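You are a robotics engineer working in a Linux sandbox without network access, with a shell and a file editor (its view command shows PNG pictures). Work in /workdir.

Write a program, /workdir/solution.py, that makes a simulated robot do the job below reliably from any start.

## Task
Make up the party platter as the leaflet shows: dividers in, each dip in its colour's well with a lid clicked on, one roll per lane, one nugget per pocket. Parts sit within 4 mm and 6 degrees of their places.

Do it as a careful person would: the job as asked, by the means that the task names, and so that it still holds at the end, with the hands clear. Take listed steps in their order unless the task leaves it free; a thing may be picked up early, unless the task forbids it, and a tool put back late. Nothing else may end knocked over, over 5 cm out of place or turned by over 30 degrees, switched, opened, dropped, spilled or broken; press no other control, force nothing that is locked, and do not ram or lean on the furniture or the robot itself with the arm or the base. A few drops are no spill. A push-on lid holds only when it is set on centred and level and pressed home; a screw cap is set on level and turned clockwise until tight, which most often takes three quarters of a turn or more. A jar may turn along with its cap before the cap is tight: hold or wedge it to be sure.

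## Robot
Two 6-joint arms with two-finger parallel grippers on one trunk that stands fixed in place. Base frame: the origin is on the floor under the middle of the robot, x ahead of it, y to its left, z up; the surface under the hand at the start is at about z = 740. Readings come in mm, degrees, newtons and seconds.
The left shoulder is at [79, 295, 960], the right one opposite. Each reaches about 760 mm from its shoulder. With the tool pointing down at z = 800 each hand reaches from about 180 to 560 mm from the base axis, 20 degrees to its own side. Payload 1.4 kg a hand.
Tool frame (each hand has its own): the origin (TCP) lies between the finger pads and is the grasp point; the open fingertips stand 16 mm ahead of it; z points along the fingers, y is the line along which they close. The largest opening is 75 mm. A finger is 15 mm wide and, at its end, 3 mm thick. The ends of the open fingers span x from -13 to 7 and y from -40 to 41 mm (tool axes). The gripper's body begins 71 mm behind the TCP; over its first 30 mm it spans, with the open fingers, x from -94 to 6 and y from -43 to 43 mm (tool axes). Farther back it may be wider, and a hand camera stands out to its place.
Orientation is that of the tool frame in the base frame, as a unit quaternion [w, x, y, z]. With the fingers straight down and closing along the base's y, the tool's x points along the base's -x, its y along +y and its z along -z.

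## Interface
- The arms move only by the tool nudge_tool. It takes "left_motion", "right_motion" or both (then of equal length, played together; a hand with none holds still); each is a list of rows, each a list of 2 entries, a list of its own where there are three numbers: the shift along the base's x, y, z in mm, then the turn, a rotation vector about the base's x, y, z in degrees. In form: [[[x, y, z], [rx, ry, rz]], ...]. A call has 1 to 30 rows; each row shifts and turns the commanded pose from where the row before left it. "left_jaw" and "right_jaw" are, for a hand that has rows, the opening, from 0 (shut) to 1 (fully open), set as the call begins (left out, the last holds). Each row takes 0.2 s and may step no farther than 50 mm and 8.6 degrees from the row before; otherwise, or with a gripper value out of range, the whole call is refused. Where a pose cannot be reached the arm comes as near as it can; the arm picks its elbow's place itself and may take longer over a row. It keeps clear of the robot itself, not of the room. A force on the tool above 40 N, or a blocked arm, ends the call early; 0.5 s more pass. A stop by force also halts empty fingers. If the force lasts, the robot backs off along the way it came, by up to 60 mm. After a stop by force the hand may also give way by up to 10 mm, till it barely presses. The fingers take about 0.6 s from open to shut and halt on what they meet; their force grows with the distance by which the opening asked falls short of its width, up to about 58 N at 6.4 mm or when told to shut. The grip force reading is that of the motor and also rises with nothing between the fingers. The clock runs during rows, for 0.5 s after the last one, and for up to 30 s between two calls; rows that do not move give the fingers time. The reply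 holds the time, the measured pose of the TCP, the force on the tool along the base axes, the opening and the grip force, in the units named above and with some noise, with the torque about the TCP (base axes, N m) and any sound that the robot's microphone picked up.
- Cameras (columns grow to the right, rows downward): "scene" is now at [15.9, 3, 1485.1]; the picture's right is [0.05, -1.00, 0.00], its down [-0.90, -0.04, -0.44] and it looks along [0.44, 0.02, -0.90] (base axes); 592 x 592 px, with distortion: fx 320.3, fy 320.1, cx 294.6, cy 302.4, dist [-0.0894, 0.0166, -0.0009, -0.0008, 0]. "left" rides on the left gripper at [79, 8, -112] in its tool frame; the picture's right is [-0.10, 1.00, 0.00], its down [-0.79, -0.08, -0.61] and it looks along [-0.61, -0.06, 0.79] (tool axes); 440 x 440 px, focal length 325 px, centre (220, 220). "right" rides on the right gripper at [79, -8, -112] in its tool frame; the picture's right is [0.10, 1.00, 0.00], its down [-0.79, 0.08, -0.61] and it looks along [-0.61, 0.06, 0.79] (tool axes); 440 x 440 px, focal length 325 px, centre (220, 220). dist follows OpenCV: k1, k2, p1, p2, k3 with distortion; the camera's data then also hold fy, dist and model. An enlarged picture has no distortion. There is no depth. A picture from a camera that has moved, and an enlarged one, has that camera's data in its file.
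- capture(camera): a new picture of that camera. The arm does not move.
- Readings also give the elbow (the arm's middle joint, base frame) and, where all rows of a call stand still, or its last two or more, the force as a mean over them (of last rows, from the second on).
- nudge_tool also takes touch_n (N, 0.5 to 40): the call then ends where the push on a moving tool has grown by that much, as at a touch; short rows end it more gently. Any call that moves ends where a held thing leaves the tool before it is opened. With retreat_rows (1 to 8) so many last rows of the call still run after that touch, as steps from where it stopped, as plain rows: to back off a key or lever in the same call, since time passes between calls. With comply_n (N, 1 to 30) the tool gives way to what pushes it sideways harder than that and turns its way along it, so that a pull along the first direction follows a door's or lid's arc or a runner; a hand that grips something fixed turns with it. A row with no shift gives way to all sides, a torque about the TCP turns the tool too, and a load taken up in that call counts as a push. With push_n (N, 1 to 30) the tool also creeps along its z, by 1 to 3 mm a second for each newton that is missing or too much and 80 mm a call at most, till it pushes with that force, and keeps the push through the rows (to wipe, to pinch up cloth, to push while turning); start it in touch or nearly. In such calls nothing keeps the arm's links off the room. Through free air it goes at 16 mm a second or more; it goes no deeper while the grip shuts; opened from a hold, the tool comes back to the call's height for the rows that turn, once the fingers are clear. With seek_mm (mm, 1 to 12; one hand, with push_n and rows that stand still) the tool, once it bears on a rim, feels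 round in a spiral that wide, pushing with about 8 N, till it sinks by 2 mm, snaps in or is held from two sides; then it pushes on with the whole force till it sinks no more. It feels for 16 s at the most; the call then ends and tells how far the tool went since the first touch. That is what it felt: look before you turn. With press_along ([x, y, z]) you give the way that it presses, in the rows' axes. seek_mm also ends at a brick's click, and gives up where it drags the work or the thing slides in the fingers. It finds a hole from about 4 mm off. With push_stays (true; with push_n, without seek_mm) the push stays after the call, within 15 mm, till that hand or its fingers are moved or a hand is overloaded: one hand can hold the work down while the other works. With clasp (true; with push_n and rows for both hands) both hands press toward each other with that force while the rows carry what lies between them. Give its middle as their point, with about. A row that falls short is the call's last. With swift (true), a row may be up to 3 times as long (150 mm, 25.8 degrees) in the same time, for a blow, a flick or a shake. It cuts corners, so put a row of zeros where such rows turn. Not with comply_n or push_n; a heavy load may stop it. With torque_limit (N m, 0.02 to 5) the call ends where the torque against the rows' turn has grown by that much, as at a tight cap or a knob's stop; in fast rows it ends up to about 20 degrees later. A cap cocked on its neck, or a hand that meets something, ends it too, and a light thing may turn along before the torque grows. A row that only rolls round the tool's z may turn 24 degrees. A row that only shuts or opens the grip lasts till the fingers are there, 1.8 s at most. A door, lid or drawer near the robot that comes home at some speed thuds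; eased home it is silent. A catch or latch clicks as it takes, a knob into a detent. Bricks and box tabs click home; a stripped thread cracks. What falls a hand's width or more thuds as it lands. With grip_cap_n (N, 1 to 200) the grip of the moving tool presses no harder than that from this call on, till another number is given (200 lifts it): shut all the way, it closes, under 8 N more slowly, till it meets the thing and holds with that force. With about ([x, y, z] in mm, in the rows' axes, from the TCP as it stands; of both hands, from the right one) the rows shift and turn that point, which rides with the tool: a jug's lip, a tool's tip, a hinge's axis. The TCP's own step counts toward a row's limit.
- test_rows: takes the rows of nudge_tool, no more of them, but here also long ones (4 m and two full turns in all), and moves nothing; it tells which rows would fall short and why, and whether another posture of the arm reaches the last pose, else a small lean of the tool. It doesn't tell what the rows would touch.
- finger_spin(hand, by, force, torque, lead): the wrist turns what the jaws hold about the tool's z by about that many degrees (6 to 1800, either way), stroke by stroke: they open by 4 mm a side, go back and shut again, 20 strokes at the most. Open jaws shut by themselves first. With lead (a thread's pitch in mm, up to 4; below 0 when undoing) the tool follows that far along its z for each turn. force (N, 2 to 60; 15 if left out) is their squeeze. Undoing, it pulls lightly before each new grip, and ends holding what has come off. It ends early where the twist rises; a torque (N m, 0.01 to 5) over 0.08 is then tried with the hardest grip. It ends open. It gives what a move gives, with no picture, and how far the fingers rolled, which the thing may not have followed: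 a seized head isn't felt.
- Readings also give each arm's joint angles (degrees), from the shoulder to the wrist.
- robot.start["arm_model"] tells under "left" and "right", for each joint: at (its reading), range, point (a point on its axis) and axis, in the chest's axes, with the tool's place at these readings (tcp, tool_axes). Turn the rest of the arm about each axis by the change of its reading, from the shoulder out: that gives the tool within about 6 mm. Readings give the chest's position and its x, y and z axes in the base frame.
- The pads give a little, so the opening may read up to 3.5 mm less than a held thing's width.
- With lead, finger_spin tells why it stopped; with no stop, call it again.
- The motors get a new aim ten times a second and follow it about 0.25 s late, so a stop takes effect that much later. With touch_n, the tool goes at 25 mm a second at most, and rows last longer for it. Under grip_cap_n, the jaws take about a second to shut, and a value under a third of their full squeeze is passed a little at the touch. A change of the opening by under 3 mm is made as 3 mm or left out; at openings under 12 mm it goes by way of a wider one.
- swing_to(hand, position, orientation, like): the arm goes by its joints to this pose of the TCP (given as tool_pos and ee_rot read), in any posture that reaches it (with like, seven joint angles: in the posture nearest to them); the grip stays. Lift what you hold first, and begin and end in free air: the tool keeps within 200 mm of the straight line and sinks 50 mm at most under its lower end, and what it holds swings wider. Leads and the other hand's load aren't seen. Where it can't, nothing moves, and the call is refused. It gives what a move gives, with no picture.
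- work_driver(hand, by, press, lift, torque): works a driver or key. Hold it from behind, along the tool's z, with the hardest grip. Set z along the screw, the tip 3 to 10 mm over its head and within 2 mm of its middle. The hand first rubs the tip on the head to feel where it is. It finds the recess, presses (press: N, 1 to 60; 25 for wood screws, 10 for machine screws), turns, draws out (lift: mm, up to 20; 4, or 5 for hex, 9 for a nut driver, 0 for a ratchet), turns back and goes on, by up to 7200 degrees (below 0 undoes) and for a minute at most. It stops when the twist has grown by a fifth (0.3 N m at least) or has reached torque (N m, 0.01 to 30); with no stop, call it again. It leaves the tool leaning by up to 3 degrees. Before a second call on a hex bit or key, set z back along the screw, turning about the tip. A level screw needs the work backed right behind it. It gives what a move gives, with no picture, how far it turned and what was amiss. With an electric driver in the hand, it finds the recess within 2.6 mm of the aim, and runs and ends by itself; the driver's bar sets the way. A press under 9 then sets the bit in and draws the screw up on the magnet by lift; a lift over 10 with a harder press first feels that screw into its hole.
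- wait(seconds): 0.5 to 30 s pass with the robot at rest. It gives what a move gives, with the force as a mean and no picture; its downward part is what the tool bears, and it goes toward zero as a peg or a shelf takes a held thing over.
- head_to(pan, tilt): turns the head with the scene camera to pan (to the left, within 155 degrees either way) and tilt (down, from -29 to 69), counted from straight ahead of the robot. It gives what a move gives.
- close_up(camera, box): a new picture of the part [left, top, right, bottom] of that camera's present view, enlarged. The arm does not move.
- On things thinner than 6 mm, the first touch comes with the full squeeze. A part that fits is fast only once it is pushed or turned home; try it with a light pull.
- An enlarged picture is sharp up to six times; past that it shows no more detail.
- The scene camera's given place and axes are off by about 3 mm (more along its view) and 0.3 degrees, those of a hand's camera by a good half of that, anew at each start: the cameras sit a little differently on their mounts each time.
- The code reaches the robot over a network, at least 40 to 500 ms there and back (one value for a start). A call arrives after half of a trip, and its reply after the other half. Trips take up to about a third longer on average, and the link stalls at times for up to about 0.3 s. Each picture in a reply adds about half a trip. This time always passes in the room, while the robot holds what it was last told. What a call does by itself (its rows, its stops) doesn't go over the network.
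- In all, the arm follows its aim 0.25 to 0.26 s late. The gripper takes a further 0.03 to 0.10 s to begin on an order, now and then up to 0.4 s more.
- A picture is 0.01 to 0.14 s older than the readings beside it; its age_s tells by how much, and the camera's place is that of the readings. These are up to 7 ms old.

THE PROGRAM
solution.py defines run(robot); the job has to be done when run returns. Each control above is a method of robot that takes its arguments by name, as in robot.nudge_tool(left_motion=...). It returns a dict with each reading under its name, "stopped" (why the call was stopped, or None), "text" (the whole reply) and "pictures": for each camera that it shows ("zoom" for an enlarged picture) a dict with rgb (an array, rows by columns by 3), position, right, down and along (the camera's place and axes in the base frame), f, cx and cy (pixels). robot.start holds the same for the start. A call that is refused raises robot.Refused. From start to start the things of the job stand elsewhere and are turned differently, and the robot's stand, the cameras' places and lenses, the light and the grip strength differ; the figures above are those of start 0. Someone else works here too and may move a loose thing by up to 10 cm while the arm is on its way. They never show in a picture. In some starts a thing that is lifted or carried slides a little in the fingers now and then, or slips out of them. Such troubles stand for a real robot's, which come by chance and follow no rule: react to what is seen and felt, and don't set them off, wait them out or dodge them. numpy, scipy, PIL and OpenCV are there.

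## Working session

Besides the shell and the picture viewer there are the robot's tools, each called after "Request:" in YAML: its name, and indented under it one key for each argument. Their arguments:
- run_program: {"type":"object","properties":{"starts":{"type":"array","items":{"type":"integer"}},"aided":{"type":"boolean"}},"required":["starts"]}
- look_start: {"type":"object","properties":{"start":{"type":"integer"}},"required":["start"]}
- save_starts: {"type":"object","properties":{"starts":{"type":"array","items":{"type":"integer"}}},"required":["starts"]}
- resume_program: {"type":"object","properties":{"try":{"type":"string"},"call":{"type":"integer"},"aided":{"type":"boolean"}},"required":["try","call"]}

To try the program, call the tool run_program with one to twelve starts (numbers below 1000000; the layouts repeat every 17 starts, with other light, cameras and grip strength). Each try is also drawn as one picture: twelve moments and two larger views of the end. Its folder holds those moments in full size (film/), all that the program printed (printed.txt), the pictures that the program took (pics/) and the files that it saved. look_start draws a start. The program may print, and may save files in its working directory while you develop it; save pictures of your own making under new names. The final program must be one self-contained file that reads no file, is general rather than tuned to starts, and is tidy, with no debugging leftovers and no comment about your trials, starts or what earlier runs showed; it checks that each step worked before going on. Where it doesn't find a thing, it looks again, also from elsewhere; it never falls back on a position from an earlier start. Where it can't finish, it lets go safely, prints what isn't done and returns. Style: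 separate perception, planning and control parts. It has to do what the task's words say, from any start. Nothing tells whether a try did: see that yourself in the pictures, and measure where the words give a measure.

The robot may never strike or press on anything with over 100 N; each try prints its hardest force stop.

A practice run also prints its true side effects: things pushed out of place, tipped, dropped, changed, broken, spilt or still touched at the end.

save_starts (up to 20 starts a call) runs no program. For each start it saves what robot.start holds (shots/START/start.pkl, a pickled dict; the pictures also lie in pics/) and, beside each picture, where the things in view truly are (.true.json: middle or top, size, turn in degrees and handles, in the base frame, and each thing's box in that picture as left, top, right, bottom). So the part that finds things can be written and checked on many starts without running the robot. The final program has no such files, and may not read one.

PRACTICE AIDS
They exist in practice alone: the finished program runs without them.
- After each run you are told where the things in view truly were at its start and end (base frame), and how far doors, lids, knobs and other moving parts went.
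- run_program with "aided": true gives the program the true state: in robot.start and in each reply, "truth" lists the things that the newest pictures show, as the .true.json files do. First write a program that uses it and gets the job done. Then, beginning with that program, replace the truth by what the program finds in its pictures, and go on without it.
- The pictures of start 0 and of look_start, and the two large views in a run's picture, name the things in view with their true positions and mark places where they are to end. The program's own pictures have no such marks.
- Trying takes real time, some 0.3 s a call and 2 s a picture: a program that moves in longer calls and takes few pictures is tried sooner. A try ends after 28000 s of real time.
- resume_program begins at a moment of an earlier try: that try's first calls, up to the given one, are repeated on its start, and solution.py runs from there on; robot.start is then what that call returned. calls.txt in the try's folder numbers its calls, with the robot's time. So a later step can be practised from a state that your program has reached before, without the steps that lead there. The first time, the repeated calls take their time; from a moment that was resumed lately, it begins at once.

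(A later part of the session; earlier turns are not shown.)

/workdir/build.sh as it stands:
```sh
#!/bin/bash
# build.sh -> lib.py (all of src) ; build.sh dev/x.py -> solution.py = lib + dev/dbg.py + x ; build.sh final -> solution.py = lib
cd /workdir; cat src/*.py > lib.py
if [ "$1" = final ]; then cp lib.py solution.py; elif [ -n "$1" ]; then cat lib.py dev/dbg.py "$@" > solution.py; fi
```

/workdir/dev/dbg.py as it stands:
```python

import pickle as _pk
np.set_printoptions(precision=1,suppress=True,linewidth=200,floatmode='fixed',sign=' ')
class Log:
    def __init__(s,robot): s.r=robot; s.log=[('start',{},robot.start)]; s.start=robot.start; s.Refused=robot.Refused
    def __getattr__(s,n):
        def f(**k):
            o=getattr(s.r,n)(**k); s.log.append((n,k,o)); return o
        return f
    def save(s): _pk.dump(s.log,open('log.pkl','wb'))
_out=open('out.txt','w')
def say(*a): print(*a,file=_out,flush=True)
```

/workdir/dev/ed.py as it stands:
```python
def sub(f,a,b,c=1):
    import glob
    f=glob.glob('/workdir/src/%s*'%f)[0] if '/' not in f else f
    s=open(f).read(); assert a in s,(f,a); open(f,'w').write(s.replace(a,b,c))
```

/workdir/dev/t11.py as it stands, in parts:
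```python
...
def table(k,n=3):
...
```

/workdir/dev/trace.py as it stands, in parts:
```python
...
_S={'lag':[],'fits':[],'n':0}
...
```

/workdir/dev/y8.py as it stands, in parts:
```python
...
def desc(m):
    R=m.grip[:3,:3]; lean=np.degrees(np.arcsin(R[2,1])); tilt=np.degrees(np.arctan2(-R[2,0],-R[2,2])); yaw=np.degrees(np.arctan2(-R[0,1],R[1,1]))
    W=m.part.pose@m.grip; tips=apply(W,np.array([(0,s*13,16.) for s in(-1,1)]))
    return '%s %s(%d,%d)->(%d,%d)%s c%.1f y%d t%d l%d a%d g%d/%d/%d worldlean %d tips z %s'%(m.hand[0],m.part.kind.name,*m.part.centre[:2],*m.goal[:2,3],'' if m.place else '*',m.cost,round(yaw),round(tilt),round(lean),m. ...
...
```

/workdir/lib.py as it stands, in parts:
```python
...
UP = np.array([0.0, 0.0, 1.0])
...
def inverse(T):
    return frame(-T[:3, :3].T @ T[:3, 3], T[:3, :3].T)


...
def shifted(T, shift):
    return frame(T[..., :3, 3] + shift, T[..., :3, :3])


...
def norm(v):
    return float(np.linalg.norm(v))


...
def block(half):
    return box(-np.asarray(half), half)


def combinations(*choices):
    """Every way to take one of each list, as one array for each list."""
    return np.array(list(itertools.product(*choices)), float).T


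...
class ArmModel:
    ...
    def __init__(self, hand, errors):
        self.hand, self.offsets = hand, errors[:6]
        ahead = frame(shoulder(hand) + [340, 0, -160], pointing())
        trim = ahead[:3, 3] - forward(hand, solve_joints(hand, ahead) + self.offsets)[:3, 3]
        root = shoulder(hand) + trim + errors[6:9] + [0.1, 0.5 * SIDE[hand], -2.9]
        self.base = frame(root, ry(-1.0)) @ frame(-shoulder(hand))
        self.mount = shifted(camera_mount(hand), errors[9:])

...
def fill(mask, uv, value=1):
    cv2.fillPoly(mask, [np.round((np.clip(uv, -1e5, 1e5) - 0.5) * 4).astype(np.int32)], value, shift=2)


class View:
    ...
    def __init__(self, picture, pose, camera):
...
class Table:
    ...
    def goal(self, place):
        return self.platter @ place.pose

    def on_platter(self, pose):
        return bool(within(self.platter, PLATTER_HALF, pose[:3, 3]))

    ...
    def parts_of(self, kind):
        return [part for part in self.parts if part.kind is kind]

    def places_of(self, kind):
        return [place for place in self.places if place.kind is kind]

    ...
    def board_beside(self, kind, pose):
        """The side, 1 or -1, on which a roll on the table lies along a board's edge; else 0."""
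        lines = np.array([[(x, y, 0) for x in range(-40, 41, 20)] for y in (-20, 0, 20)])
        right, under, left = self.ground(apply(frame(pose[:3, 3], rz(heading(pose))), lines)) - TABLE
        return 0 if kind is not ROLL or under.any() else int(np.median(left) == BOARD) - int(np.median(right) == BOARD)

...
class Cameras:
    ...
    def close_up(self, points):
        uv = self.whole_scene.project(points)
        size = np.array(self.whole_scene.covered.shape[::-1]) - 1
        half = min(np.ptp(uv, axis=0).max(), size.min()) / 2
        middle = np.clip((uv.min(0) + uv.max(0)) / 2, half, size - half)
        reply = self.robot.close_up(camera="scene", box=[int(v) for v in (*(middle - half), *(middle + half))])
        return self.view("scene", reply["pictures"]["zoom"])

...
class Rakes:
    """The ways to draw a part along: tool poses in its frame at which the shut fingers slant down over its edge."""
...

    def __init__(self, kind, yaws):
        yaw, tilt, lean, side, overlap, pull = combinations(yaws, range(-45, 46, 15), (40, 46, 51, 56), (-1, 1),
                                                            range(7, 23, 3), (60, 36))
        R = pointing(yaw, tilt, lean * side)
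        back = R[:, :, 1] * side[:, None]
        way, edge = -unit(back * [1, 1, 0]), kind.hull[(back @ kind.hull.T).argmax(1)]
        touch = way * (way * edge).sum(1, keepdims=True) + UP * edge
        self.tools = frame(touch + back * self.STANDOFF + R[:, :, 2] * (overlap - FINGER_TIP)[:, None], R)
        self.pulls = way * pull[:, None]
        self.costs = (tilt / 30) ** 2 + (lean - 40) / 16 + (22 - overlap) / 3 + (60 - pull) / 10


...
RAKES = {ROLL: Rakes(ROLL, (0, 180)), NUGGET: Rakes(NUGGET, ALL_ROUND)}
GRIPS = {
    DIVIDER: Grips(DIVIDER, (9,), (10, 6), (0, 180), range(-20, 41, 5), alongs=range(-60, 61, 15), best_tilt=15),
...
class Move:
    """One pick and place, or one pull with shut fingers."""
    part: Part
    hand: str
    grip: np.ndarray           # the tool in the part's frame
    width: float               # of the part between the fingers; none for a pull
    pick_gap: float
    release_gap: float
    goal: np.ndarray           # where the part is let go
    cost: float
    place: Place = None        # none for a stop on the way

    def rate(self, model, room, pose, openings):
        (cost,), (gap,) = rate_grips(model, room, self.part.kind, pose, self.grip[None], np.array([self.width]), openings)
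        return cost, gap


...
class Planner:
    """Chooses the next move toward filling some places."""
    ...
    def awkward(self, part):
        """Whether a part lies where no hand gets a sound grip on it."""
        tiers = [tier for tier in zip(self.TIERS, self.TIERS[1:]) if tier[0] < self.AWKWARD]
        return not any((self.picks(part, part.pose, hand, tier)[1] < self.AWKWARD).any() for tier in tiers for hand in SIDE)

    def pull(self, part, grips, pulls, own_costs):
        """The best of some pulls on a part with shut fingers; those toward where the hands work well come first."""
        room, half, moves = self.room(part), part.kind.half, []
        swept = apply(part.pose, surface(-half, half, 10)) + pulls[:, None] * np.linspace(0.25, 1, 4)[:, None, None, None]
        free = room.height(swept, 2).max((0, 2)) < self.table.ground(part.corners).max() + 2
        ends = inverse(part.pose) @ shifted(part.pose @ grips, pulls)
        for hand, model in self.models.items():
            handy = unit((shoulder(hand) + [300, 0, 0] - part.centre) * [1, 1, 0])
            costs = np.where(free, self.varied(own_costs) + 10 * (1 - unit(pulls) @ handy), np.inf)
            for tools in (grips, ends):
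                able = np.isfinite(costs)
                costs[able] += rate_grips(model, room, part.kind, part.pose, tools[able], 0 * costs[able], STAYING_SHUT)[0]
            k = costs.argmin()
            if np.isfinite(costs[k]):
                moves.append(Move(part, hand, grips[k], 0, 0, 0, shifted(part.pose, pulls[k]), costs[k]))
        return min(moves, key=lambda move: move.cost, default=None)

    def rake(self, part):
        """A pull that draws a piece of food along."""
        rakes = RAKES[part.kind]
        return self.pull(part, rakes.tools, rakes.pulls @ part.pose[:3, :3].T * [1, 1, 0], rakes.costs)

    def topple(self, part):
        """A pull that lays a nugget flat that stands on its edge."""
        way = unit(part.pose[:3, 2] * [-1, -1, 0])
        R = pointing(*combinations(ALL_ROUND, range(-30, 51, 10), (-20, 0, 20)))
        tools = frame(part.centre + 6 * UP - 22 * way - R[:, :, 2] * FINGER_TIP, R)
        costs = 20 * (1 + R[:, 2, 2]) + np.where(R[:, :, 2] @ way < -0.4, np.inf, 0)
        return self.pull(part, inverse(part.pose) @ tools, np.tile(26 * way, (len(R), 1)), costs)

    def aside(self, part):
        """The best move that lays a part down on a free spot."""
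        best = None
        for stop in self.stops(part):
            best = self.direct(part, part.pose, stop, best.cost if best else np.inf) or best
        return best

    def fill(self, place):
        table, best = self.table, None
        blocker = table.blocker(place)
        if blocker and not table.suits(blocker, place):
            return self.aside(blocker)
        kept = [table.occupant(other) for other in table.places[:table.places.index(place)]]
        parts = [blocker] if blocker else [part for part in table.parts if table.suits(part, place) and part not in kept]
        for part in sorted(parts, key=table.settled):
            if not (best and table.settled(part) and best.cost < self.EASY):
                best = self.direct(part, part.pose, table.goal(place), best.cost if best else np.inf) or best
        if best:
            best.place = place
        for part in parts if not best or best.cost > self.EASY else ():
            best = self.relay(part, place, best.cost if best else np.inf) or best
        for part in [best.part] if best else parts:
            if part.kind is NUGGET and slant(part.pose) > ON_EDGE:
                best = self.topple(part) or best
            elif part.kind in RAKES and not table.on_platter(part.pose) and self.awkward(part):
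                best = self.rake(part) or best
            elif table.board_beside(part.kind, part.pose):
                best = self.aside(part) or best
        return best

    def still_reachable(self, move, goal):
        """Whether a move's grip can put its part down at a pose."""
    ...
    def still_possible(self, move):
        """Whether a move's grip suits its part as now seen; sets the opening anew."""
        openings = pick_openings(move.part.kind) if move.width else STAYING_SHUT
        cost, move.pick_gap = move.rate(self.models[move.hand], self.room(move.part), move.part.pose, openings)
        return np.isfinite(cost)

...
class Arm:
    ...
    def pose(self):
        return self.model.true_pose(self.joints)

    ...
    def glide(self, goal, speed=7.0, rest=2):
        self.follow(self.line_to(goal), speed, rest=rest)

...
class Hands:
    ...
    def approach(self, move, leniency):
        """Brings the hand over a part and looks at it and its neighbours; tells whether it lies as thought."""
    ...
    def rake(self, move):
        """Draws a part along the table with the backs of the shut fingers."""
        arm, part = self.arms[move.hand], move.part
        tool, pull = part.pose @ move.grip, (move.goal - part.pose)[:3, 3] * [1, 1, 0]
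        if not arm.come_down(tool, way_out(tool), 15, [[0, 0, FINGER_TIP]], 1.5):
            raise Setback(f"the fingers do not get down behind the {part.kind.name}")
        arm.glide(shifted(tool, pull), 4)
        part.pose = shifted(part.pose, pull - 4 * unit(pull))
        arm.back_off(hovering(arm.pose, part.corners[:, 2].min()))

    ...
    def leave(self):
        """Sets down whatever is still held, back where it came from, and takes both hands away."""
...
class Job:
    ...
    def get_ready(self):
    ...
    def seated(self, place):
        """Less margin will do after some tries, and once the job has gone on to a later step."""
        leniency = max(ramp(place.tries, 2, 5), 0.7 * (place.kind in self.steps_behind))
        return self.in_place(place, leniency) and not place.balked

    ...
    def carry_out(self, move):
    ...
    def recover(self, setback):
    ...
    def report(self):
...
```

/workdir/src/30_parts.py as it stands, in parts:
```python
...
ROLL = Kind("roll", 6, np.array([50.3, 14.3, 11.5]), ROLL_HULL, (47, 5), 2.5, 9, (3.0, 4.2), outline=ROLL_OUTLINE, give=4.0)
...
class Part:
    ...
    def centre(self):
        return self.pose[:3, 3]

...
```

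```bash
cd /workdir; cp -r src tmp/src_halflean; python3 - <<'E'
import sys; sys.path[:0]=['dev']
from ed import *
sub('75','''    def __init__(self, kind, yaws):
        yaw, tilt, lean, side, overlap, pull = combinations(yaws, range(-45, 46, 15), (40, 46, 51, 56), (-1, 1),
                                                            range(7, 23, 3), (60, 36))
''','''    def __init__(self, kind, yaws, leans=(40, 46, 51, 56), overlaps=range(22, 6, -3), pulls=(60, 36)):
        yaw, tilt, lean, side, overlap, pull = combinations(yaws, range(-45, 46, 15), leans, (-1, 1), overlaps, pulls)
''')
sub('75','''(lean - 40) / 16 + (22 - overlap) / 3 + (60 - pull) / 10''','''abs(lean - leans[0]) / 16 + (overlaps[0] - overlap) / 3 + (pulls[0] - pull) / 10''')
sub('75','''GRIPS = {''','''ROLL_NUDGES = Rakes(ROLL, (0, 180), range(35, -11, -5), range(12, -1, -2), (26,))
GRIPS = {''')
sub('75','''    def topple(self, part):''','''    def nudge(self, roll):
        """A short pull that draws a roll away from the edge of a board."""
        away = ROLL_NUDGES.pulls[:, 1] * self.table.board_beside(ROLL, roll.pose) < 0
        pulls = ROLL_NUDGES.pulls @ roll.pose[:3, :3].T * [1, 1, 0]
        return self.pull(roll, ROLL_NUDGES.tools[away], pulls[away], ROLL_NUDGES.costs[away])

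    def topple(self, part):''')
sub('75','''            elif part.kind in RAKES and not table.on_platter(part.pose) and self.awkward(part):
                best = self.rake(part) or best
            elif table.board_beside(part.kind, part.pose):
                best = self.aside(part) or best
''','''            elif table.board_beside(part.kind, part.pose):
                best = self.nudge(part) or self.aside(part) or best
            elif part.kind in RAKES and not table.on_platter(part.pose) and self.awkward(part):
                best = self.rake(part) or best
''')
E
./build.sh; cd dev; sed -i 's/for s in(-1,1)\]))/for s in(-m.width\/28,m.width\/28)]))/' y8.py; python3 y8.py | grep -v fit; grep -n "def combinations" -A5 ../src/10*; grep -n "def pointing" -A6 ../src/*.py
```

```text
035_start76 442 l roll(374,493)->(373,519)* c24.5 y0 t0 l-5 a0 g0/0/0 worldlean -18 tips z [ 753.4  753.4] 0.4s
035_start76 466 l roll(583,428)->(425,275)* c9.3 y180 t0 l18 a-29 g28/38/37 worldlean 4 tips z [ 750.4  752.3] 0.9s
034_start59 458 l roll(372,493)->(372,518)* c24.5 y0 t0 l-5 a0 g0/0/0 worldlean -19 tips z [ 753.5  753.5] 0.2s
034_start59 571 l roll(582,428)->(425,275)* c5.6 y180 t0 l18 a0 g28/44/37 worldlean 3 tips z [ 750.8  752.6] 0.4s
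026_start8 444 l roll(582,427)->(425,275)* c5.5 y180 t0 l18 a0 g28/44/37 worldlean 3 tips z [ 750.7  752.5] 1.1s
034_start60 472 l roll(298,443)->(298,469)* c23.0 y0 t0 l-5 a0 g0/0/0 worldlean -19 tips z [ 752.1  752.1] 0.2s
027_start26 448 l roll(297,444)->(297,469)* c23.0 y0 t0 l-5 a0 g0/0/0 worldlean -19 tips z [ 752.0  752.0] 0.2s
122:def combinations(*choices):
123-    """Every way to take one of each list, as one array for each list."""
124-    return np.array(list(itertools.product(*choices)), float).T
125-
126-
127-def surface(low, high, step):
../src/20_robot.py:26:def pointing(yaw=0.0, tilt=0.0, lean=0.0):
../src/20_robot.py-27-    """Fingers down, tilted away from the camera's side and leaning along the closing line."""
../src/20_robot.py-28-    return rz(yaw) @ rx(lean) @ ry(180 - tilt)
../src/20_robot.py-29-
../src/20_robot.py-30-
../src/20_robot.py-31-def camera_mount(hand):
../src/20_robot.py-32-    s = -SIDE[hand]
```

```bash
cd /workdir; python3 - <<'E'
import sys; sys.path[:0]=['dev']
from ed import *
sub('75','range(35, -11, -5), range(12, -1, -2)','range(20, -36, -4), range(12, -3, -1)')
E
./build.sh; cd dev; python3 y8.py | grep -v fit
cat > x10.py <<'E'
def run(robot):
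    robot=_S['log']=Log(robot)
    try:
        job=Job(robot); job.get_ready(); T=job.table; H=job.hands
        def tr(tag):
            L=_S['log'].log; t=next((o['truth'] for _,_,o in L[::-1] if isinstance(o,dict) and o.get('truth') and any('roll' in x['name'] for x in o['truth'])),[])
            say(tag,[(x['centre'],x['yaw'],x['tilt']) for x in t if 'roll' in x['name'] and x['centre'][2]<757])
        spots=[p.centre.copy() for p in T.parts_of(ROLL) if T.board_beside(ROLL,p.pose)]; tr('TRUTH')
        for spot,place in zip(spots,T.places_of(ROLL)[1::2]):
            for _ in range(5):
                if job.seated(place): break
                try:
                    p=min(T.parts_of(ROLL),key=lambda p:norm(p.centre-spot)); others=[q for q in T.parts_of(ROLL) if q is not p]
                    suits=T.suits; T.suits=lambda part,pl: suits(part,pl) and (part not in others or pl is not place)
                    try: m=Planner(T).fill(place)
                    finally: del T.suits
                    if not m: say('no move'); break
                    if H.approach(m,.2) and Planner(T).still_possible(m):
                        job.carry_out(m); spot=m.goal[:3,3]
                        if not m.width: job.cameras.close_up(spot+block([80,80,0])); tr('TRUTH')
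                except Setback as e: job.recover(e)
        H.leave(); job.report()
    except Exception: say(_tb.format_exc())
    finally:
        robot.save(); _pk.dump({'lag':_S['lag'],'views':_S.get('views'),'world':(T.boards,T.leaflet,T.clips,[p.hue for p in T.places])},open('dev.pkl','wb'))
E
cd ..; ./build.sh dev/trace.py dev/x10.py
```

```text
035_start76 442 l roll(374,493)->(373,519)* c22.7 y0 t0 l-8 a0 g0/0/0 worldlean -21 tips z [ 752.0  752.0] 0.6s
035_start76 466 l roll(583,428)->(608,428)* c26.0 y180 t0 l20 a0 g0/0/0 worldlean 6 tips z [ 751.7  751.7] 1.1s
034_start59 458 l roll(372,493)->(372,518)* c22.7 y0 t0 l-8 a0 g0/0/0 worldlean -22 tips z [ 752.0  752.0] 0.4s
034_start59 571 l roll(582,428)->(607,428)* c25.8 y180 t0 l20 a0 g0/0/0 worldlean 5 tips z [ 751.3  751.3] 0.5s
026_start8 444 l roll(582,427)->(607,428)* c26.1 y180 t0 l20 a0 g0/0/0 worldlean 5 tips z [ 752.2  752.2] 1.1s
034_start60 472 l roll(298,443)->(298,469)* c22.2 y0 t0 l-4 a0 g0/0/0 worldlean -18 tips z [ 752.0  752.0] 0.4s
027_start26 448 l roll(297,444)->(297,469)* c22.2 y0 t0 l-4 a0 g0/0/0 worldlean -18 tips z [ 751.9  751.9] 0.4s
```

Request:
run_program:
  starts: [8,25,42,59,76,9]
  aided: true

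```text
start 8: the program ran to its end; ended at 306 s after 146 calls; force stops 0; side effects: none; picture: runs/036_start8/film.png
truly, at the start (base frame, mm): party platter middle [400.0, 34.0, 755.0], turned -90.0 degrees; platter divider middle [395.0, -343.0, 767.0], turned -90.0 degrees; platter divider middle [395.0, -389.0, 767.0], turned -90.0 degrees; golden spring roll middle [250.0, 401.0, 760.0], turned -87.0 degrees; golden spring roll middle [308.0, 407.0, 760.0], turned -92.0 degrees; golden spring roll middle [366.0, 401.0, 760.0], turned -89.0 degrees; golden spring roll middle [375.0, 492.0, 753.0], turned 0.0 degrees; golden spring roll middle [493.0, 469.0, 760.0], turned 85.0 degrees; golden nugget middle [250.0, 270.0, 759.0], turned -85.0 degrees; golden nugget middle [308.0, 278.0, 759.0], turned -96.0 degrees; golden nugget middle [366.0, 270.0, 759.0], turned 92.0 degrees; golden nugget middle [429.0, 381.0, 759.0], turned 159.0 degrees; golden nugget middle [633.0, 299.0, 751.0], turned -97.0 degrees; golden nugget middle [562.0, 306.0, 759.0], turned 83.0 degrees; chilli dip cup middle [385.0, -189.0, 764.0], turned -90.0 degrees; mustard dip cup middle [480.0, -189.0, 764.0], turned -90.0 degrees
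truly, at the end (base frame, mm): party platter middle [400.0, 34.0, 755.0], turned -90.0 degrees; platter divider middle [395.0, -343.0, 767.0], turned -90.0 degrees; platter divider middle [395.0, -389.0, 767.0], turned -90.0 degrees; golden spring roll middle [250.0, 401.0, 760.0], turned -87.0 degrees; golden spring roll middle [308.0, 407.0, 760.0], turned -92.0 degrees; golden spring roll middle [366.0, 401.0, 760.0], turned -89.0 degrees; golden spring roll middle [380.0, 139.0, 758.0], turned -90.0 degrees; golden spring roll middle [493.0, 469.0, 760.0], turned 85.0 degrees; golden spring roll middle [457.0, 140.0, 758.0], turned -91.0 degrees; golden nugget middle [250.0, 270.0, 759.0], turned -85.0 degrees; golden nugget middle [308.0, 278.0, 759.0], turned -96.0 degrees; golden nugget middle [366.0, 270.0, 759.0], turned 92.0 degrees; golden nugget middle [429.0, 381.0, 759.0], turned 159.0 degrees; golden nugget middle [633.0, 299.0, 751.0], turned -97.0 degrees; golden nugget middle [562.0, 306.0, 759.0], turned 83.0 degrees; chilli dip cup middle [385.0, -189.0, 764.0], turned -90.0 degrees
Not done: divider 1
Not done: divider 2
Not done: dip 1
Not done: dip 2
Not done: dip 3
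Not done: lid 1
Not done: lid 2
Not done: lid 3
Not done: roll 1
Not done: roll 3
Not done: roll 5
Not done: roll 6
Not done: nugget 1
Not done: nugget 2
Not done: nugget 3
Not done: nugget 4
Not done: nugget 5
Not done: nugget 6

start 25: the program ran to its end; ended at 284 s after 123 calls; force stops 0; side effects: none; picture: runs/036_start25/film.png
truly, at the start (base frame, mm): party platter middle [400.0, 34.0, 755.0], turned -90.0 degrees; platter divider middle [395.0, -343.0, 767.0], turned -90.0 degrees; platter divider middle [395.0, -389.0, 767.0], turned -90.0 degrees; golden spring roll middle [250.0, 401.0, 760.0], turned -87.0 degrees; golden spring roll middle [308.0, 407.0, 760.0], turned -92.0 degrees; golden spring roll middle [366.0, 401.0, 760.0], turned -89.0 degrees; golden spring roll middle [375.0, 492.0, 753.0], turned 0.0 degrees; golden spring roll middle [493.0, 469.0, 760.0], turned 85.0 degrees; golden spring roll middle [582.0, 425.0, 753.0], turned -90.0 degrees; golden nugget middle [250.0, 270.0, 759.0], turned -85.0 degrees; golden nugget middle [308.0, 278.0, 759.0], turned -96.0 degrees; golden nugget middle [366.0, 270.0, 759.0], turned 92.0 degrees; golden nugget middle [429.0, 381.0, 759.0], turned 159.0 degrees; golden nugget middle [633.0, 299.0, 751.0], turned -97.0 degrees; golden nugget middle [562.0, 306.0, 759.0], turned 83.0 degrees; chilli dip cup middle [385.0, -189.0, 764.0], turned -90.0 degrees
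truly, at the end (base frame, mm): party platter middle [400.0, 34.0, 755.0], turned -90.0 degrees; platter divider middle [395.0, -343.0, 767.0], turned -90.0 degrees; platter divider middle [395.0, -389.0, 767.0], turned -90.0 degrees; golden spring roll middle [250.0, 401.0, 760.0], turned -87.0 degrees; golden spring roll middle [308.0, 407.0, 760.0], turned -92.0 degrees; golden spring roll middle [366.0, 401.0, 760.0], turned -89.0 degrees; golden spring roll middle [381.0, 140.0, 758.0], turned -90.0 degrees; golden spring roll middle [493.0, 469.0, 760.0], turned 85.0 degrees; golden spring roll middle [459.0, 140.0, 758.0], turned -90.0 degrees; golden nugget middle [250.0, 270.0, 759.0], turned -85.0 degrees; golden nugget middle [308.0, 278.0, 759.0], turned -96.0 degrees; golden nugget middle [366.0, 270.0, 759.0], turned 92.0 degrees; golden nugget middle [429.0, 381.0, 759.0], turned 159.0 degrees; golden nugget middle [633.0, 299.0, 751.0], turned -97.0 degrees; golden nugget middle [562.0, 306.0, 759.0], turned 83.0 degrees; chilli dip cup middle [385.0, -189.0, 764.0], turned -90.0 degrees
Not done: divider 1
Not done: divider 2
Not done: dip 1
Not done: dip 2
Not done: dip 3
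Not done: lid 1
Not done: lid 2
Not done: lid 3
Not done: roll 1
Not done: roll 3
Not done: roll 5
Not done: roll 6
Not done: nugget 1
Not done: nugget 2
Not done: nugget 3
Not done: nugget 4
Not done: nugget 5
Not done: nugget 6

start 42: the program ran to its end; ended at 286 s after 118 calls; force stops 0; side effects: none; picture: runs/036_start42/film.png
truly, at the start (base frame, mm): party platter middle [400.0, 34.0, 755.0], turned -90.0 degrees; platter divider middle [395.0, -343.0, 767.0], turned -90.0 degrees; platter divider middle [395.0, -389.0, 767.0], turned -90.0 degrees; golden spring roll middle [250.0, 401.0, 760.0], turned -87.0 degrees; golden spring roll middle [308.0, 407.0, 760.0], turned -92.0 degrees; golden spring roll middle [366.0, 401.0, 760.0], turned -89.0 degrees; golden spring roll middle [375.0, 491.0, 753.0], turned 0.0 degrees; golden spring roll middle [494.0, 469.0, 760.0], turned 85.0 degrees; golden spring roll middle [582.0, 425.0, 753.0], turned -90.0 degrees; golden nugget middle [250.0, 270.0, 759.0], turned -85.0 degrees; golden nugget middle [308.0, 278.0, 759.0], turned -96.0 degrees; golden nugget middle [366.0, 270.0, 759.0], turned 92.0 degrees; golden nugget middle [429.0, 381.0, 759.0], turned 159.0 degrees; golden nugget middle [633.0, 299.0, 751.0], turned -97.0 degrees; golden nugget middle [562.0, 306.0, 759.0], turned 83.0 degrees; chilli dip cup middle [385.0, -189.0, 764.0], turned -90.0 degrees
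truly, at the end (base frame, mm): party platter middle [400.0, 34.0, 755.0], turned -90.0 degrees; platter divider middle [395.0, -343.0, 767.0], turned -90.0 degrees; platter divider middle [395.0, -389.0, 767.0], turned -90.0 degrees; golden spring roll middle [250.0, 401.0, 760.0], turned -87.0 degrees; golden spring roll middle [308.0, 407.0, 760.0], turned -92.0 degrees; golden spring roll middle [366.0, 401.0, 760.0], turned -89.0 degrees; golden spring roll middle [382.0, 139.0, 758.0], turned -91.0 degrees; golden spring roll middle [494.0, 469.0, 760.0], turned 85.0 degrees; golden spring roll middle [458.0, 139.0, 758.0], turned -90.0 degrees; golden nugget middle [250.0, 270.0, 759.0], turned -85.0 degrees; golden nugget middle [308.0, 278.0, 759.0], turned -96.0 degrees; golden nugget middle [366.0, 270.0, 759.0], turned 92.0 degrees; golden nugget middle [429.0, 381.0, 759.0], turned 159.0 degrees; golden nugget middle [633.0, 299.0, 751.0], turned -97.0 degrees; golden nugget middle [562.0, 306.0, 759.0], turned 83.0 degrees; chilli dip cup middle [385.0, -189.0, 764.0], turned -90.0 degrees
Not done: divider 1
Not done: divider 2
Not done: dip 1
Not done: dip 2
Not done: dip 3
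Not done: lid 1
Not done: lid 2
Not done: lid 3
Not done: roll 1
Not done: roll 3
Not done: roll 5
Not done: roll 6
Not done: nugget 1
Not done: nugget 2
Not done: nugget 3
Not done: nugget 4
Not done: nugget 5
Not done: nugget 6

start 59: the program ran to its end; ended at 262 s after 116 calls; force stops 0; side effects: none; picture: runs/036_start59/film.png
truly, at the start (base frame, mm): party platter middle [400.0, 34.0, 755.0], turned -90.0 degrees; platter divider middle [395.0, -343.0, 767.0], turned -90.0 degrees; platter divider middle [395.0, -389.0, 767.0], turned -90.0 degrees; golden spring roll middle [250.0, 401.0, 760.0], turned -87.0 degrees; golden spring roll middle [308.0, 407.0, 760.0], turned -92.0 degrees; golden spring roll middle [366.0, 401.0, 760.0], turned -89.0 degrees; golden spring roll middle [375.0, 492.0, 753.0], turned 0.0 degrees; golden spring roll middle [493.0, 469.0, 760.0], turned 85.0 degrees; golden nugget middle [250.0, 270.0, 759.0], turned -85.0 degrees; golden nugget middle [308.0, 278.0, 759.0], turned -96.0 degrees; golden nugget middle [366.0, 270.0, 759.0], turned 92.0 degrees; golden nugget middle [429.0, 381.0, 759.0], turned 159.0 degrees; golden nugget middle [633.0, 299.0, 751.0], turned -97.0 degrees; golden nugget middle [562.0, 306.0, 759.0], turned 83.0 degrees; chilli dip cup middle [385.0, -189.0, 764.0], turned -90.0 degrees; mustard dip cup middle [480.0, -189.0, 764.0], turned -90.0 degrees
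truly, at the end (base frame, mm): party platter middle [400.0, 34.0, 755.0], turned -90.0 degrees; platter divider middle [395.0, -343.0, 767.0], turned -90.0 degrees; platter divider middle [395.0, -389.0, 767.0], turned -90.0 degrees; golden spring roll middle [250.0, 401.0, 760.0], turned -87.0 degrees; golden spring roll middle [308.0, 407.0, 760.0], turned -92.0 degrees; golden spring roll middle [366.0, 401.0, 760.0], turned -89.0 degrees; golden spring roll middle [459.0, 140.0, 758.0], turned -90.0 degrees; golden spring roll middle [493.0, 469.0, 760.0], turned 85.0 degrees; golden spring roll middle [380.0, 140.0, 758.0], turned -90.0 degrees; golden nugget middle [250.0, 270.0, 759.0], turned -85.0 degrees; golden nugget middle [308.0, 278.0, 759.0], turned -96.0 degrees; golden nugget middle [366.0, 270.0, 759.0], turned 92.0 degrees; golden nugget middle [429.0, 381.0, 759.0], turned 159.0 degrees; golden nugget middle [633.0, 299.0, 751.0], turned -97.0 degrees; golden nugget middle [562.0, 306.0, 759.0], turned 83.0 degrees; chilli dip cup middle [385.0, -189.0, 764.0], turned -90.0 degrees
Not done: divider 1
Not done: divider 2
Not done: dip 1
Not done: dip 2
Not done: dip 3
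Not done: lid 1
Not done: lid 2
Not done: lid 3
Not done: roll 1
Not done: roll 3
Not done: roll 5
Not done: roll 6
Not done: nugget 1
Not done: nugget 2
Not done: nugget 3
Not done: nugget 4
Not done: nugget 5
Not done: nugget 6

start 76: the program ran to its end; ended at 275 s after 120 calls; force stops 0; side effects: none; picture: runs/036_start76/film.png
truly, at the start (base frame, mm): party platter middle [400.0, 34.0, 755.0], turned -90.0 degrees; platter divider middle [395.0, -343.0, 767.0], turned -90.0 degrees; platter divider middle [395.0, -389.0, 767.0], turned -90.0 degrees; golden spring roll middle [250.0, 401.0, 760.0], turned -87.0 degrees; golden spring roll middle [308.0, 407.0, 760.0], turned -92.0 degrees; golden spring roll middle [366.0, 401.0, 760.0], turned -89.0 degrees; golden spring roll middle [375.0, 491.0, 753.0], turned 0.0 degrees; golden spring roll middle [494.0, 469.0, 760.0], turned 85.0 degrees; golden spring roll middle [582.0, 425.0, 753.0], turned -90.0 degrees; golden nugget middle [250.0, 270.0, 759.0], turned -85.0 degrees; golden nugget middle [308.0, 278.0, 759.0], turned -96.0 degrees; golden nugget middle [366.0, 270.0, 759.0], turned 92.0 degrees; golden nugget middle [429.0, 381.0, 759.0], turned 159.0 degrees; golden nugget middle [633.0, 299.0, 751.0], turned -97.0 degrees; golden nugget middle [562.0, 306.0, 759.0], turned 83.0 degrees; chilli dip cup middle [385.0, -189.0, 764.0], turned -90.0 degrees
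truly, at the end (base frame, mm): party platter middle [400.0, 34.0, 755.0], turned -90.0 degrees; platter divider middle [395.0, -343.0, 767.0], turned -90.0 degrees; platter divider middle [395.0, -389.0, 767.0], turned -90.0 degrees; golden spring roll middle [250.0, 401.0, 760.0], turned -87.0 degrees; golden spring roll middle [308.0, 407.0, 760.0], turned -92.0 degrees; golden spring roll middle [366.0, 401.0, 760.0], turned -89.0 degrees; golden spring roll middle [380.0, 140.0, 758.0], turned -90.0 degrees; golden spring roll middle [494.0, 469.0, 760.0], turned 85.0 degrees; golden spring roll middle [458.0, 140.0, 759.0], turned -90.0 degrees; golden nugget middle [250.0, 270.0, 759.0], turned -85.0 degrees; golden nugget middle [308.0, 278.0, 759.0], turned -96.0 degrees; golden nugget middle [366.0, 270.0, 759.0], turned 92.0 degrees; golden nugget middle [429.0, 381.0, 759.0], turned 159.0 degrees; golden nugget middle [633.0, 299.0, 751.0], turned -97.0 degrees; golden nugget middle [562.0, 306.0, 759.0], turned 83.0 degrees; chilli dip cup middle [385.0, -189.0, 764.0], turned -90.0 degrees
Not done: divider 1
Not done: divider 2
Not done: dip 1
Not done: dip 2
Not done: dip 3
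Not done: lid 1
Not done: lid 2
Not done: lid 3
Not done: roll 1
Not done: roll 3
Not done: roll 5
Not done: roll 6
Not done: nugget 1
Not done: nugget 2
Not done: nugget 3
Not done: nugget 4
Not done: nugget 5
Not done: nugget 6

start 9: the program ran to its end; ended at 187 s after 75 calls; force stops 0; side effects: none; picture: runs/036_start9/film.png
truly, at the start (base frame, mm): party platter middle [400.0, -16.0, 755.0], turned -90.0 degrees; platter divider middle [389.0, -405.0, 767.0], turned -88.0 degrees; platter divider middle [391.0, -451.0, 767.0], turned -88.0 degrees; golden spring roll middle [299.0, 443.0, 752.0], turned -1.0 degrees; golden spring roll middle [304.0, 357.0, 760.0], turned -92.0 degrees; golden spring roll middle [362.0, 351.0, 760.0], turned -89.0 degrees; golden spring roll middle [420.0, 357.0, 760.0], turned -93.0 degrees; golden spring roll middle [478.0, 351.0, 760.0], turned -88.0 degrees; golden spring roll middle [536.0, 358.0, 760.0], turned -91.0 degrees; golden nugget middle [237.0, 309.0, 759.0], turned 138.0 degrees; golden nugget middle [294.0, 236.0, 759.0], turned -1.0 degrees; golden nugget middle [362.0, 220.0, 759.0], turned 92.0 degrees; golden nugget middle [420.0, 228.0, 759.0], turned -87.0 degrees; golden nugget middle [564.0, 243.0, 759.0], turned -162.0 degrees; golden nugget middle [768.0, 246.0, 751.0], turned 137.0 degrees; chilli dip cup middle [373.0, -252.0, 764.0], turned -88.0 degrees
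truly, at the end (base frame, mm): party platter middle [400.0, -16.0, 755.0], turned -90.0 degrees; platter divider middle [389.0, -405.0, 767.0], turned -88.0 degrees; platter divider middle [391.0, -451.0, 767.0], turned -88.0 degrees; golden spring roll middle [457.0, 92.0, 758.0], turned -90.0 degrees; golden spring roll middle [304.0, 357.0, 760.0], turned -92.0 degrees; golden spring roll middle [362.0, 351.0, 760.0], turned -89.0 degrees; golden spring roll middle [420.0, 357.0, 760.0], turned -93.0 degrees; golden spring roll middle [478.0, 351.0, 760.0], turned -88.0 degrees; golden spring roll middle [536.0, 358.0, 760.0], turned -91.0 degrees; golden nugget middle [237.0, 309.0, 759.0], turned 138.0 degrees; golden nugget middle [294.0, 236.0, 759.0], turned -1.0 degrees; golden nugget middle [362.0, 220.0, 759.0], turned 92.0 degrees; golden nugget middle [420.0, 228.0, 759.0], turned -87.0 degrees; golden nugget middle [564.0, 243.0, 759.0], turned -162.0 degrees; golden nugget middle [768.0, 246.0, 751.0], turned 137.0 degrees; chilli dip cup middle [373.0, -252.0, 764.0], turned -88.0 degrees
Not done: divider 1
Not done: divider 2
Not done: dip 1
Not done: dip 2
Not done: dip 3
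Not done: lid 1
Not done: lid 2
Not done: lid 3
Not done: roll 1
Not done: roll 3
Not done: roll 4
Not done: roll 5
Not done: roll 6
Not done: nugget 1
Not done: nugget 2
Not done: nugget 3
Not done: nugget 4
Not done: nugget 5
Not done: nugget 6
```

```bash
cd /workdir; for d in runs/036*; do echo $d; grep -E "MOVE|shut|put|SETB|TRUTH|Trace|no move" $d/out.txt | cut -c1-150; done
```

```text
runs/036_start25
TRUTH [([375.0, 492.0, 753.0], 0.0, 24), ([582.0, 425.0, 753.0], -90.0, 30)]
#38 t93 MOVE l roll(582,423)->(607,423)* c26.0 y180 t0 l20 a0 g0/0/0
TRUTH [([375.0, 492.0, 753.0], 0.0, 24), ([590.0, 424.0, 752.0], -91.0, 2)]
#56 t132 MOVE l roll(589,422)->(460,139) c3.2 y180 t0 l6 a0 g28/37/37
  shut 23.2 5.1
  put #81 (108, 122) [-0.3 -1.3 -0.0] [ 1.4  1.2] ERR [ 0.2 -1.8 -0.5] yaw -1 tilt 2
#81 t186 MOVE l roll(375,489)->(375,515)* c22.7 y0 t0 l-8 a0 g0/0/0
TRUTH [([374.0, 509.0, 752.0], 1.0, 0)]
#98 t221 MOVE l roll(373,507)->(380,139) c1.4 y0 t0 l0 a0 g28/44/37
  shut 26.2 2.0
  put #122 (113, 122) [ 0.6 -1.5 -0.1] [ 1.6  0.9] ERR [ 0.1 -2.1 -0.6] yaw -1 tilt 0
runs/036_start42
TRUTH [([375.0, 491.0, 753.0], 0.0, 24), ([582.0, 425.0, 753.0], -90.0, 30)]
#32 t44 MOVE l roll(582,422)->(607,423)* c26.0 y180 t0 l20 a0 g0/0/0
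TRUTH [([375.0, 491.0, 753.0], 0.0, 24), ([593.0, 425.0, 752.0], -90.0, 2)]
#49 t123 MOVE l roll(592,422)->(460,139) c3.3 y180 t0 l6 a0 g28/37/37
  shut 25.4 1.9
  put #76 (113, 123) [-1.1 -1.8 -0.1] [ 2.1  0.2] ERR [ 0.6 -1.4 -0.6] yaw 0 tilt 0
#76 t185 MOVE l roll(375,489)->(375,514)* c22.7 y0 t0 l-8 a0 g0/0/0
TRUTH [([374.0, 503.0, 752.0], 3.0, 0)]
#93 t220 MOVE l roll(373,501)->(380,139) c2.2 y0 t0 l-6 a0 g28/43/37
  shut 22.7 5.5
  put #117 (122, 124) [ 1.4 -1.6 -0.2] [ 2.1  0.7] ERR [ 0.2 -1.0 -0.7] yaw 0 tilt 2
runs/036_start59
TRUTH [([375.0, 492.0, 753.0], 0.0, 24), ([582.0, 425.0, 753.0], -90.0, 30)]
#32 t41 MOVE l roll(374,490)->(375,515)* c22.7 y0 t0 l-8 a0 g0/0/0
TRUTH [([374.0, 506.0, 752.0], 1.0, 2), ([582.0, 425.0, 753.0], -90.0, 30)]
#49 t113 MOVE l roll(373,505)->(459,139) c1.2 y0 t0 l0 a0 g28/44/37
  shut 26.1 2.4
  put #74 (115, 122) [-0.3 -1.4 -0.2] [ 1.4  1.1] ERR [-0.3 -1.4 -0.7] yaw -0 tilt 2
#74 t166 MOVE l roll(581,423)->(607,423)* c26.0 y180 t0 l20 a0 g0/0/0
TRUTH [([592.0, 424.0, 752.0], -90.0, 0)]
#91 t202 MOVE l roll(589,421)->(380,140) c3.1 y180 t0 l6 a0 g28/37/37
  shut 25.1 2.5
  put #115 (113, 123) [ 0.5 -1.6 -0.1] [ 1.7  0.7] ERR [-0.0 -1.6 -0.6] yaw -1 tilt 0
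runs/036_start76
TRUTH [([375.0, 491.0, 753.0], 0.0, 24), ([582.0, 425.0, 753.0], -90.0, 30)]
#32 t40 MOVE l roll(580,424)->(606,424)* c26.0 y180 t0 l20 a0 g0/0/0
TRUTH [([375.0, 491.0, 753.0], 0.0, 24), ([600.0, 424.0, 753.0], -90.0, 34)]
#49 t115 MOVE l roll(598,424)->(459,140) c7.7 y180 t0 l24 a0 g28/44/33
  shut 22.0 1.6
  put #78 (114, 125) [-0.9 -1.2  0.3] [ 1.5  3.9] ERR [-0.7 -0.8 -1.2] yaw -2 tilt 34
#78 t182 MOVE l roll(373,490)->(373,515)* c22.7 y0 t0 l-8 a0 g0/0/0
TRUTH [([374.0, 506.0, 752.0], 1.0, 2)]
#95 t216 MOVE l roll(371,505)->(379,140) c1.1 y0 t0 l0 a0 g28/44/37
  shut 24.5 4.1
  put #119 (108, 122) [-0.1 -1.6 -0.1] [ 1.6  1.7] ERR [-0.9 -1.4 -0.6] yaw -1 tilt 2
runs/036_start8
TRUTH [([375.0, 492.0, 753.0], 0.0, 24), ([582.0, 425.0, 753.0], -90.0, 30)]
#38 t89 MOVE l roll(582,422)->(607,422)* c26.0 y180 t0 l20 a0 g0/0/0
TRUTH [([375.0, 492.0, 753.0], 0.0, 24), ([600.0, 426.0, 753.0], -90.0, 34)]
#55 t124 MOVE l roll(599,423)->(459,139) c2.5 y180 t-10 l6 a-2 g28/43/33
  shut 24.0 1.5
  put #80 (122, 125) [-3.5 -0.3  0.0] [ 3.5  4.0] ERR [-0.1 -1.0 -0.5] yaw -1 tilt 6
#80 t176 MOVE l roll(455,138)->(459,139) c1.0 y180 t0 l0 a0 g28/44/37
  shut 25.7 1.5
  put #104 (120, 122) [-1.4 -1.0 -0.0] [ 1.7  0.7] ERR [ 0.6 -1.5 -0.5] yaw 0 tilt 0
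#104 t218 MOVE l roll(374,489)->(375,514)* c22.7 y0 t0 l-8 a0 g0/0/0
TRUTH [([375.0, 505.0, 752.0], 0.0, 2)]
#121 t252 MOVE l roll(374,503)->(380,139) c1.4 y0 t0 l0 a0 g28/44/37
  shut 26.2 1.1
  put #145 (113, 123) [ 0.6 -1.7 -0.1] [ 1.9  1.6] ERR [ 0.2 -1.2 -0.6] yaw -1 tilt 0
runs/036_start9
TRUTH [([299.0, 443.0, 752.0], -1.0, 0)]
#32 t45 MOVE l roll(298,442)->(297,467)* c21.9 y0 t0 l-8 a0 g0/0/0
TRUTH [([299.0, 460.0, 752.0], 0.0, 2)]
#49 t120 MOVE l roll(299,459)->(460,90) c1.1 y0 t0 l0 a0 g28/44/37
  shut 23.7 5.4
  put #74 (114, 123) [-1.8  0.3 -0.1] [ 1.9  0.1] ERR [ 1.8 -0.9 -0.6] yaw 0 tilt 2
```

```bash
cd /workdir; python3 - <<'E'
import sys; sys.path[:0]=['dev']
from ed import *
sub('75','''    place: Place = None        # none for a stop on the way
''','''    place: Place = None        # none for a stop on the way
    dip: float = 0.0           # by how much the fingers sink during a pull
''')
sub('75','''    def pull(self, part, grips, pulls, own_costs):''','''    def pull(self, part, grips, pulls, own_costs, dip=0.0):''')
sub('75','''        ends = inverse(part.pose) @ shifted(part.pose @ grips, pulls)
''','''        stages = [inverse(part.pose) @ shifted(part.pose @ grips, (pulls - UP * dip) * share) for share in (0, 0.5, 1)]
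''')
sub('75','for tools in (grips, ends):','for tools in stages:')
sub('75','shifted(part.pose, pulls[k]), costs[k]))','shifted(part.pose, pulls[k]), costs[k], dip=dip))')
sub('75','''"""A short pull that draws a roll away from the edge of a board."""''','''"""A short pull that draws a roll away from the edge of a board, and its raised flank down."""''')
sub('75','ROLL_NUDGES.costs[away])','ROLL_NUDGES.costs[away], dip=9)')
sub('85','arm.glide(shifted(tool, pull), 4)','arm.glide(shifted(tool, pull - UP * move.dip), 4)')
sub('75','range(12, -3, -1)','range(9, -6, -1)')
E
./build.sh; cd dev; python3 y8.py | grep -v fit; cd ..; sed -i 's/H.leave(); job.report()/H.leave()/; s/        spots=\[p.centre.copy() for p in T.parts_of(ROLL) if T.board_beside(ROLL,p.pose)\]/        spots=sorted([p.centre.copy() for p in T.parts_of(ROLL) if T.board_beside(ROLL,p.pose)],key=lambda c:-c[0])/' dev/x10.py; ./build.sh dev/trace.py dev/x10.py
```

```text
035_start76 442 l roll(374,493)->(373,519)* c22.1 y0 t0 l-8 a0 g0/0/0 worldlean -21 tips z [ 752.9  752.9] 0.6s
035_start76 466 l roll(583,428)->(608,428)* c25.3 y180 t0 l20 a0 g0/0/0 worldlean 6 tips z [ 752.7  752.7] 1.1s
034_start59 458 l roll(372,493)->(372,518)* c22.1 y0 t0 l-8 a0 g0/0/0 worldlean -22 tips z [ 752.9  752.9] 0.4s
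034_start59 571 l roll(582,428)->(607,428)* c25.0 y180 t0 l20 a0 g0/0/0 worldlean 5 tips z [ 752.3  752.3] 0.5s
026_start8 444 l roll(582,427)->(607,428)* c25.3 y180 t0 l20 a0 g0/0/0 worldlean 5 tips z [ 753.2  753.2] 1.1s
034_start60 472 l roll(298,443)->(298,469)* c21.5 y0 t0 l-4 a0 g0/0/0 worldlean -18 tips z [ 752.9  752.9] 0.4s
027_start26 448 l roll(297,444)->(297,469)* c21.5 y0 t0 l-4 a0 g0/0/0 worldlean -18 tips z [ 752.8  752.8] 0.4s
```

```bash
cd /workdir; sed -i 's/for share in (0, 0.5, 1)\]/for share in (0, 0.35, 1)]/' src/75*; ./build.sh; cd dev; python3 y8.py | grep -v fit; cd ..; sed -i 's/for spot,place in zip(spots,/for spot,place in zip(spots[:1],/' dev/x10.py; ./build.sh dev/trace.py dev/x10.py
```

```text
035_start76 442 l roll(374,493)->(373,519)* c22.4 y0 t0 l-8 a0 g0/0/0 worldlean -21 tips z [ 753.8  753.8] 0.7s
035_start76 466 l roll(583,428)->(608,428)* c25.3 y180 t0 l20 a0 g0/0/0 worldlean 6 tips z [ 752.7  752.7] 1.2s
034_start59 458 l roll(372,493)->(372,518)* c22.4 y0 t0 l-8 a0 g0/0/0 worldlean -22 tips z [ 753.8  753.8] 0.4s
034_start59 571 l roll(582,428)->(607,428)* c26.0 y180 t0 l20 a0 g0/0/0 worldlean 5 tips z [ 755.3  755.3] 0.5s
026_start8 444 l roll(582,427)->(607,428)* c26.0 y180 t0 l20 a0 g0/0/0 worldlean 5 tips z [ 755.2  755.2] 1.1s
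034_start60 472 l roll(298,443)->(298,469)* c21.5 y0 t0 l-4 a0 g0/0/0 worldlean -18 tips z [ 752.9  752.9] 0.4s
027_start26 448 l roll(297,444)->(297,469)* c21.8 y0 t-15 l-8 a3 g0/0/0 worldlean -22 tips z [ 754.4  754.4] 0.4s
```

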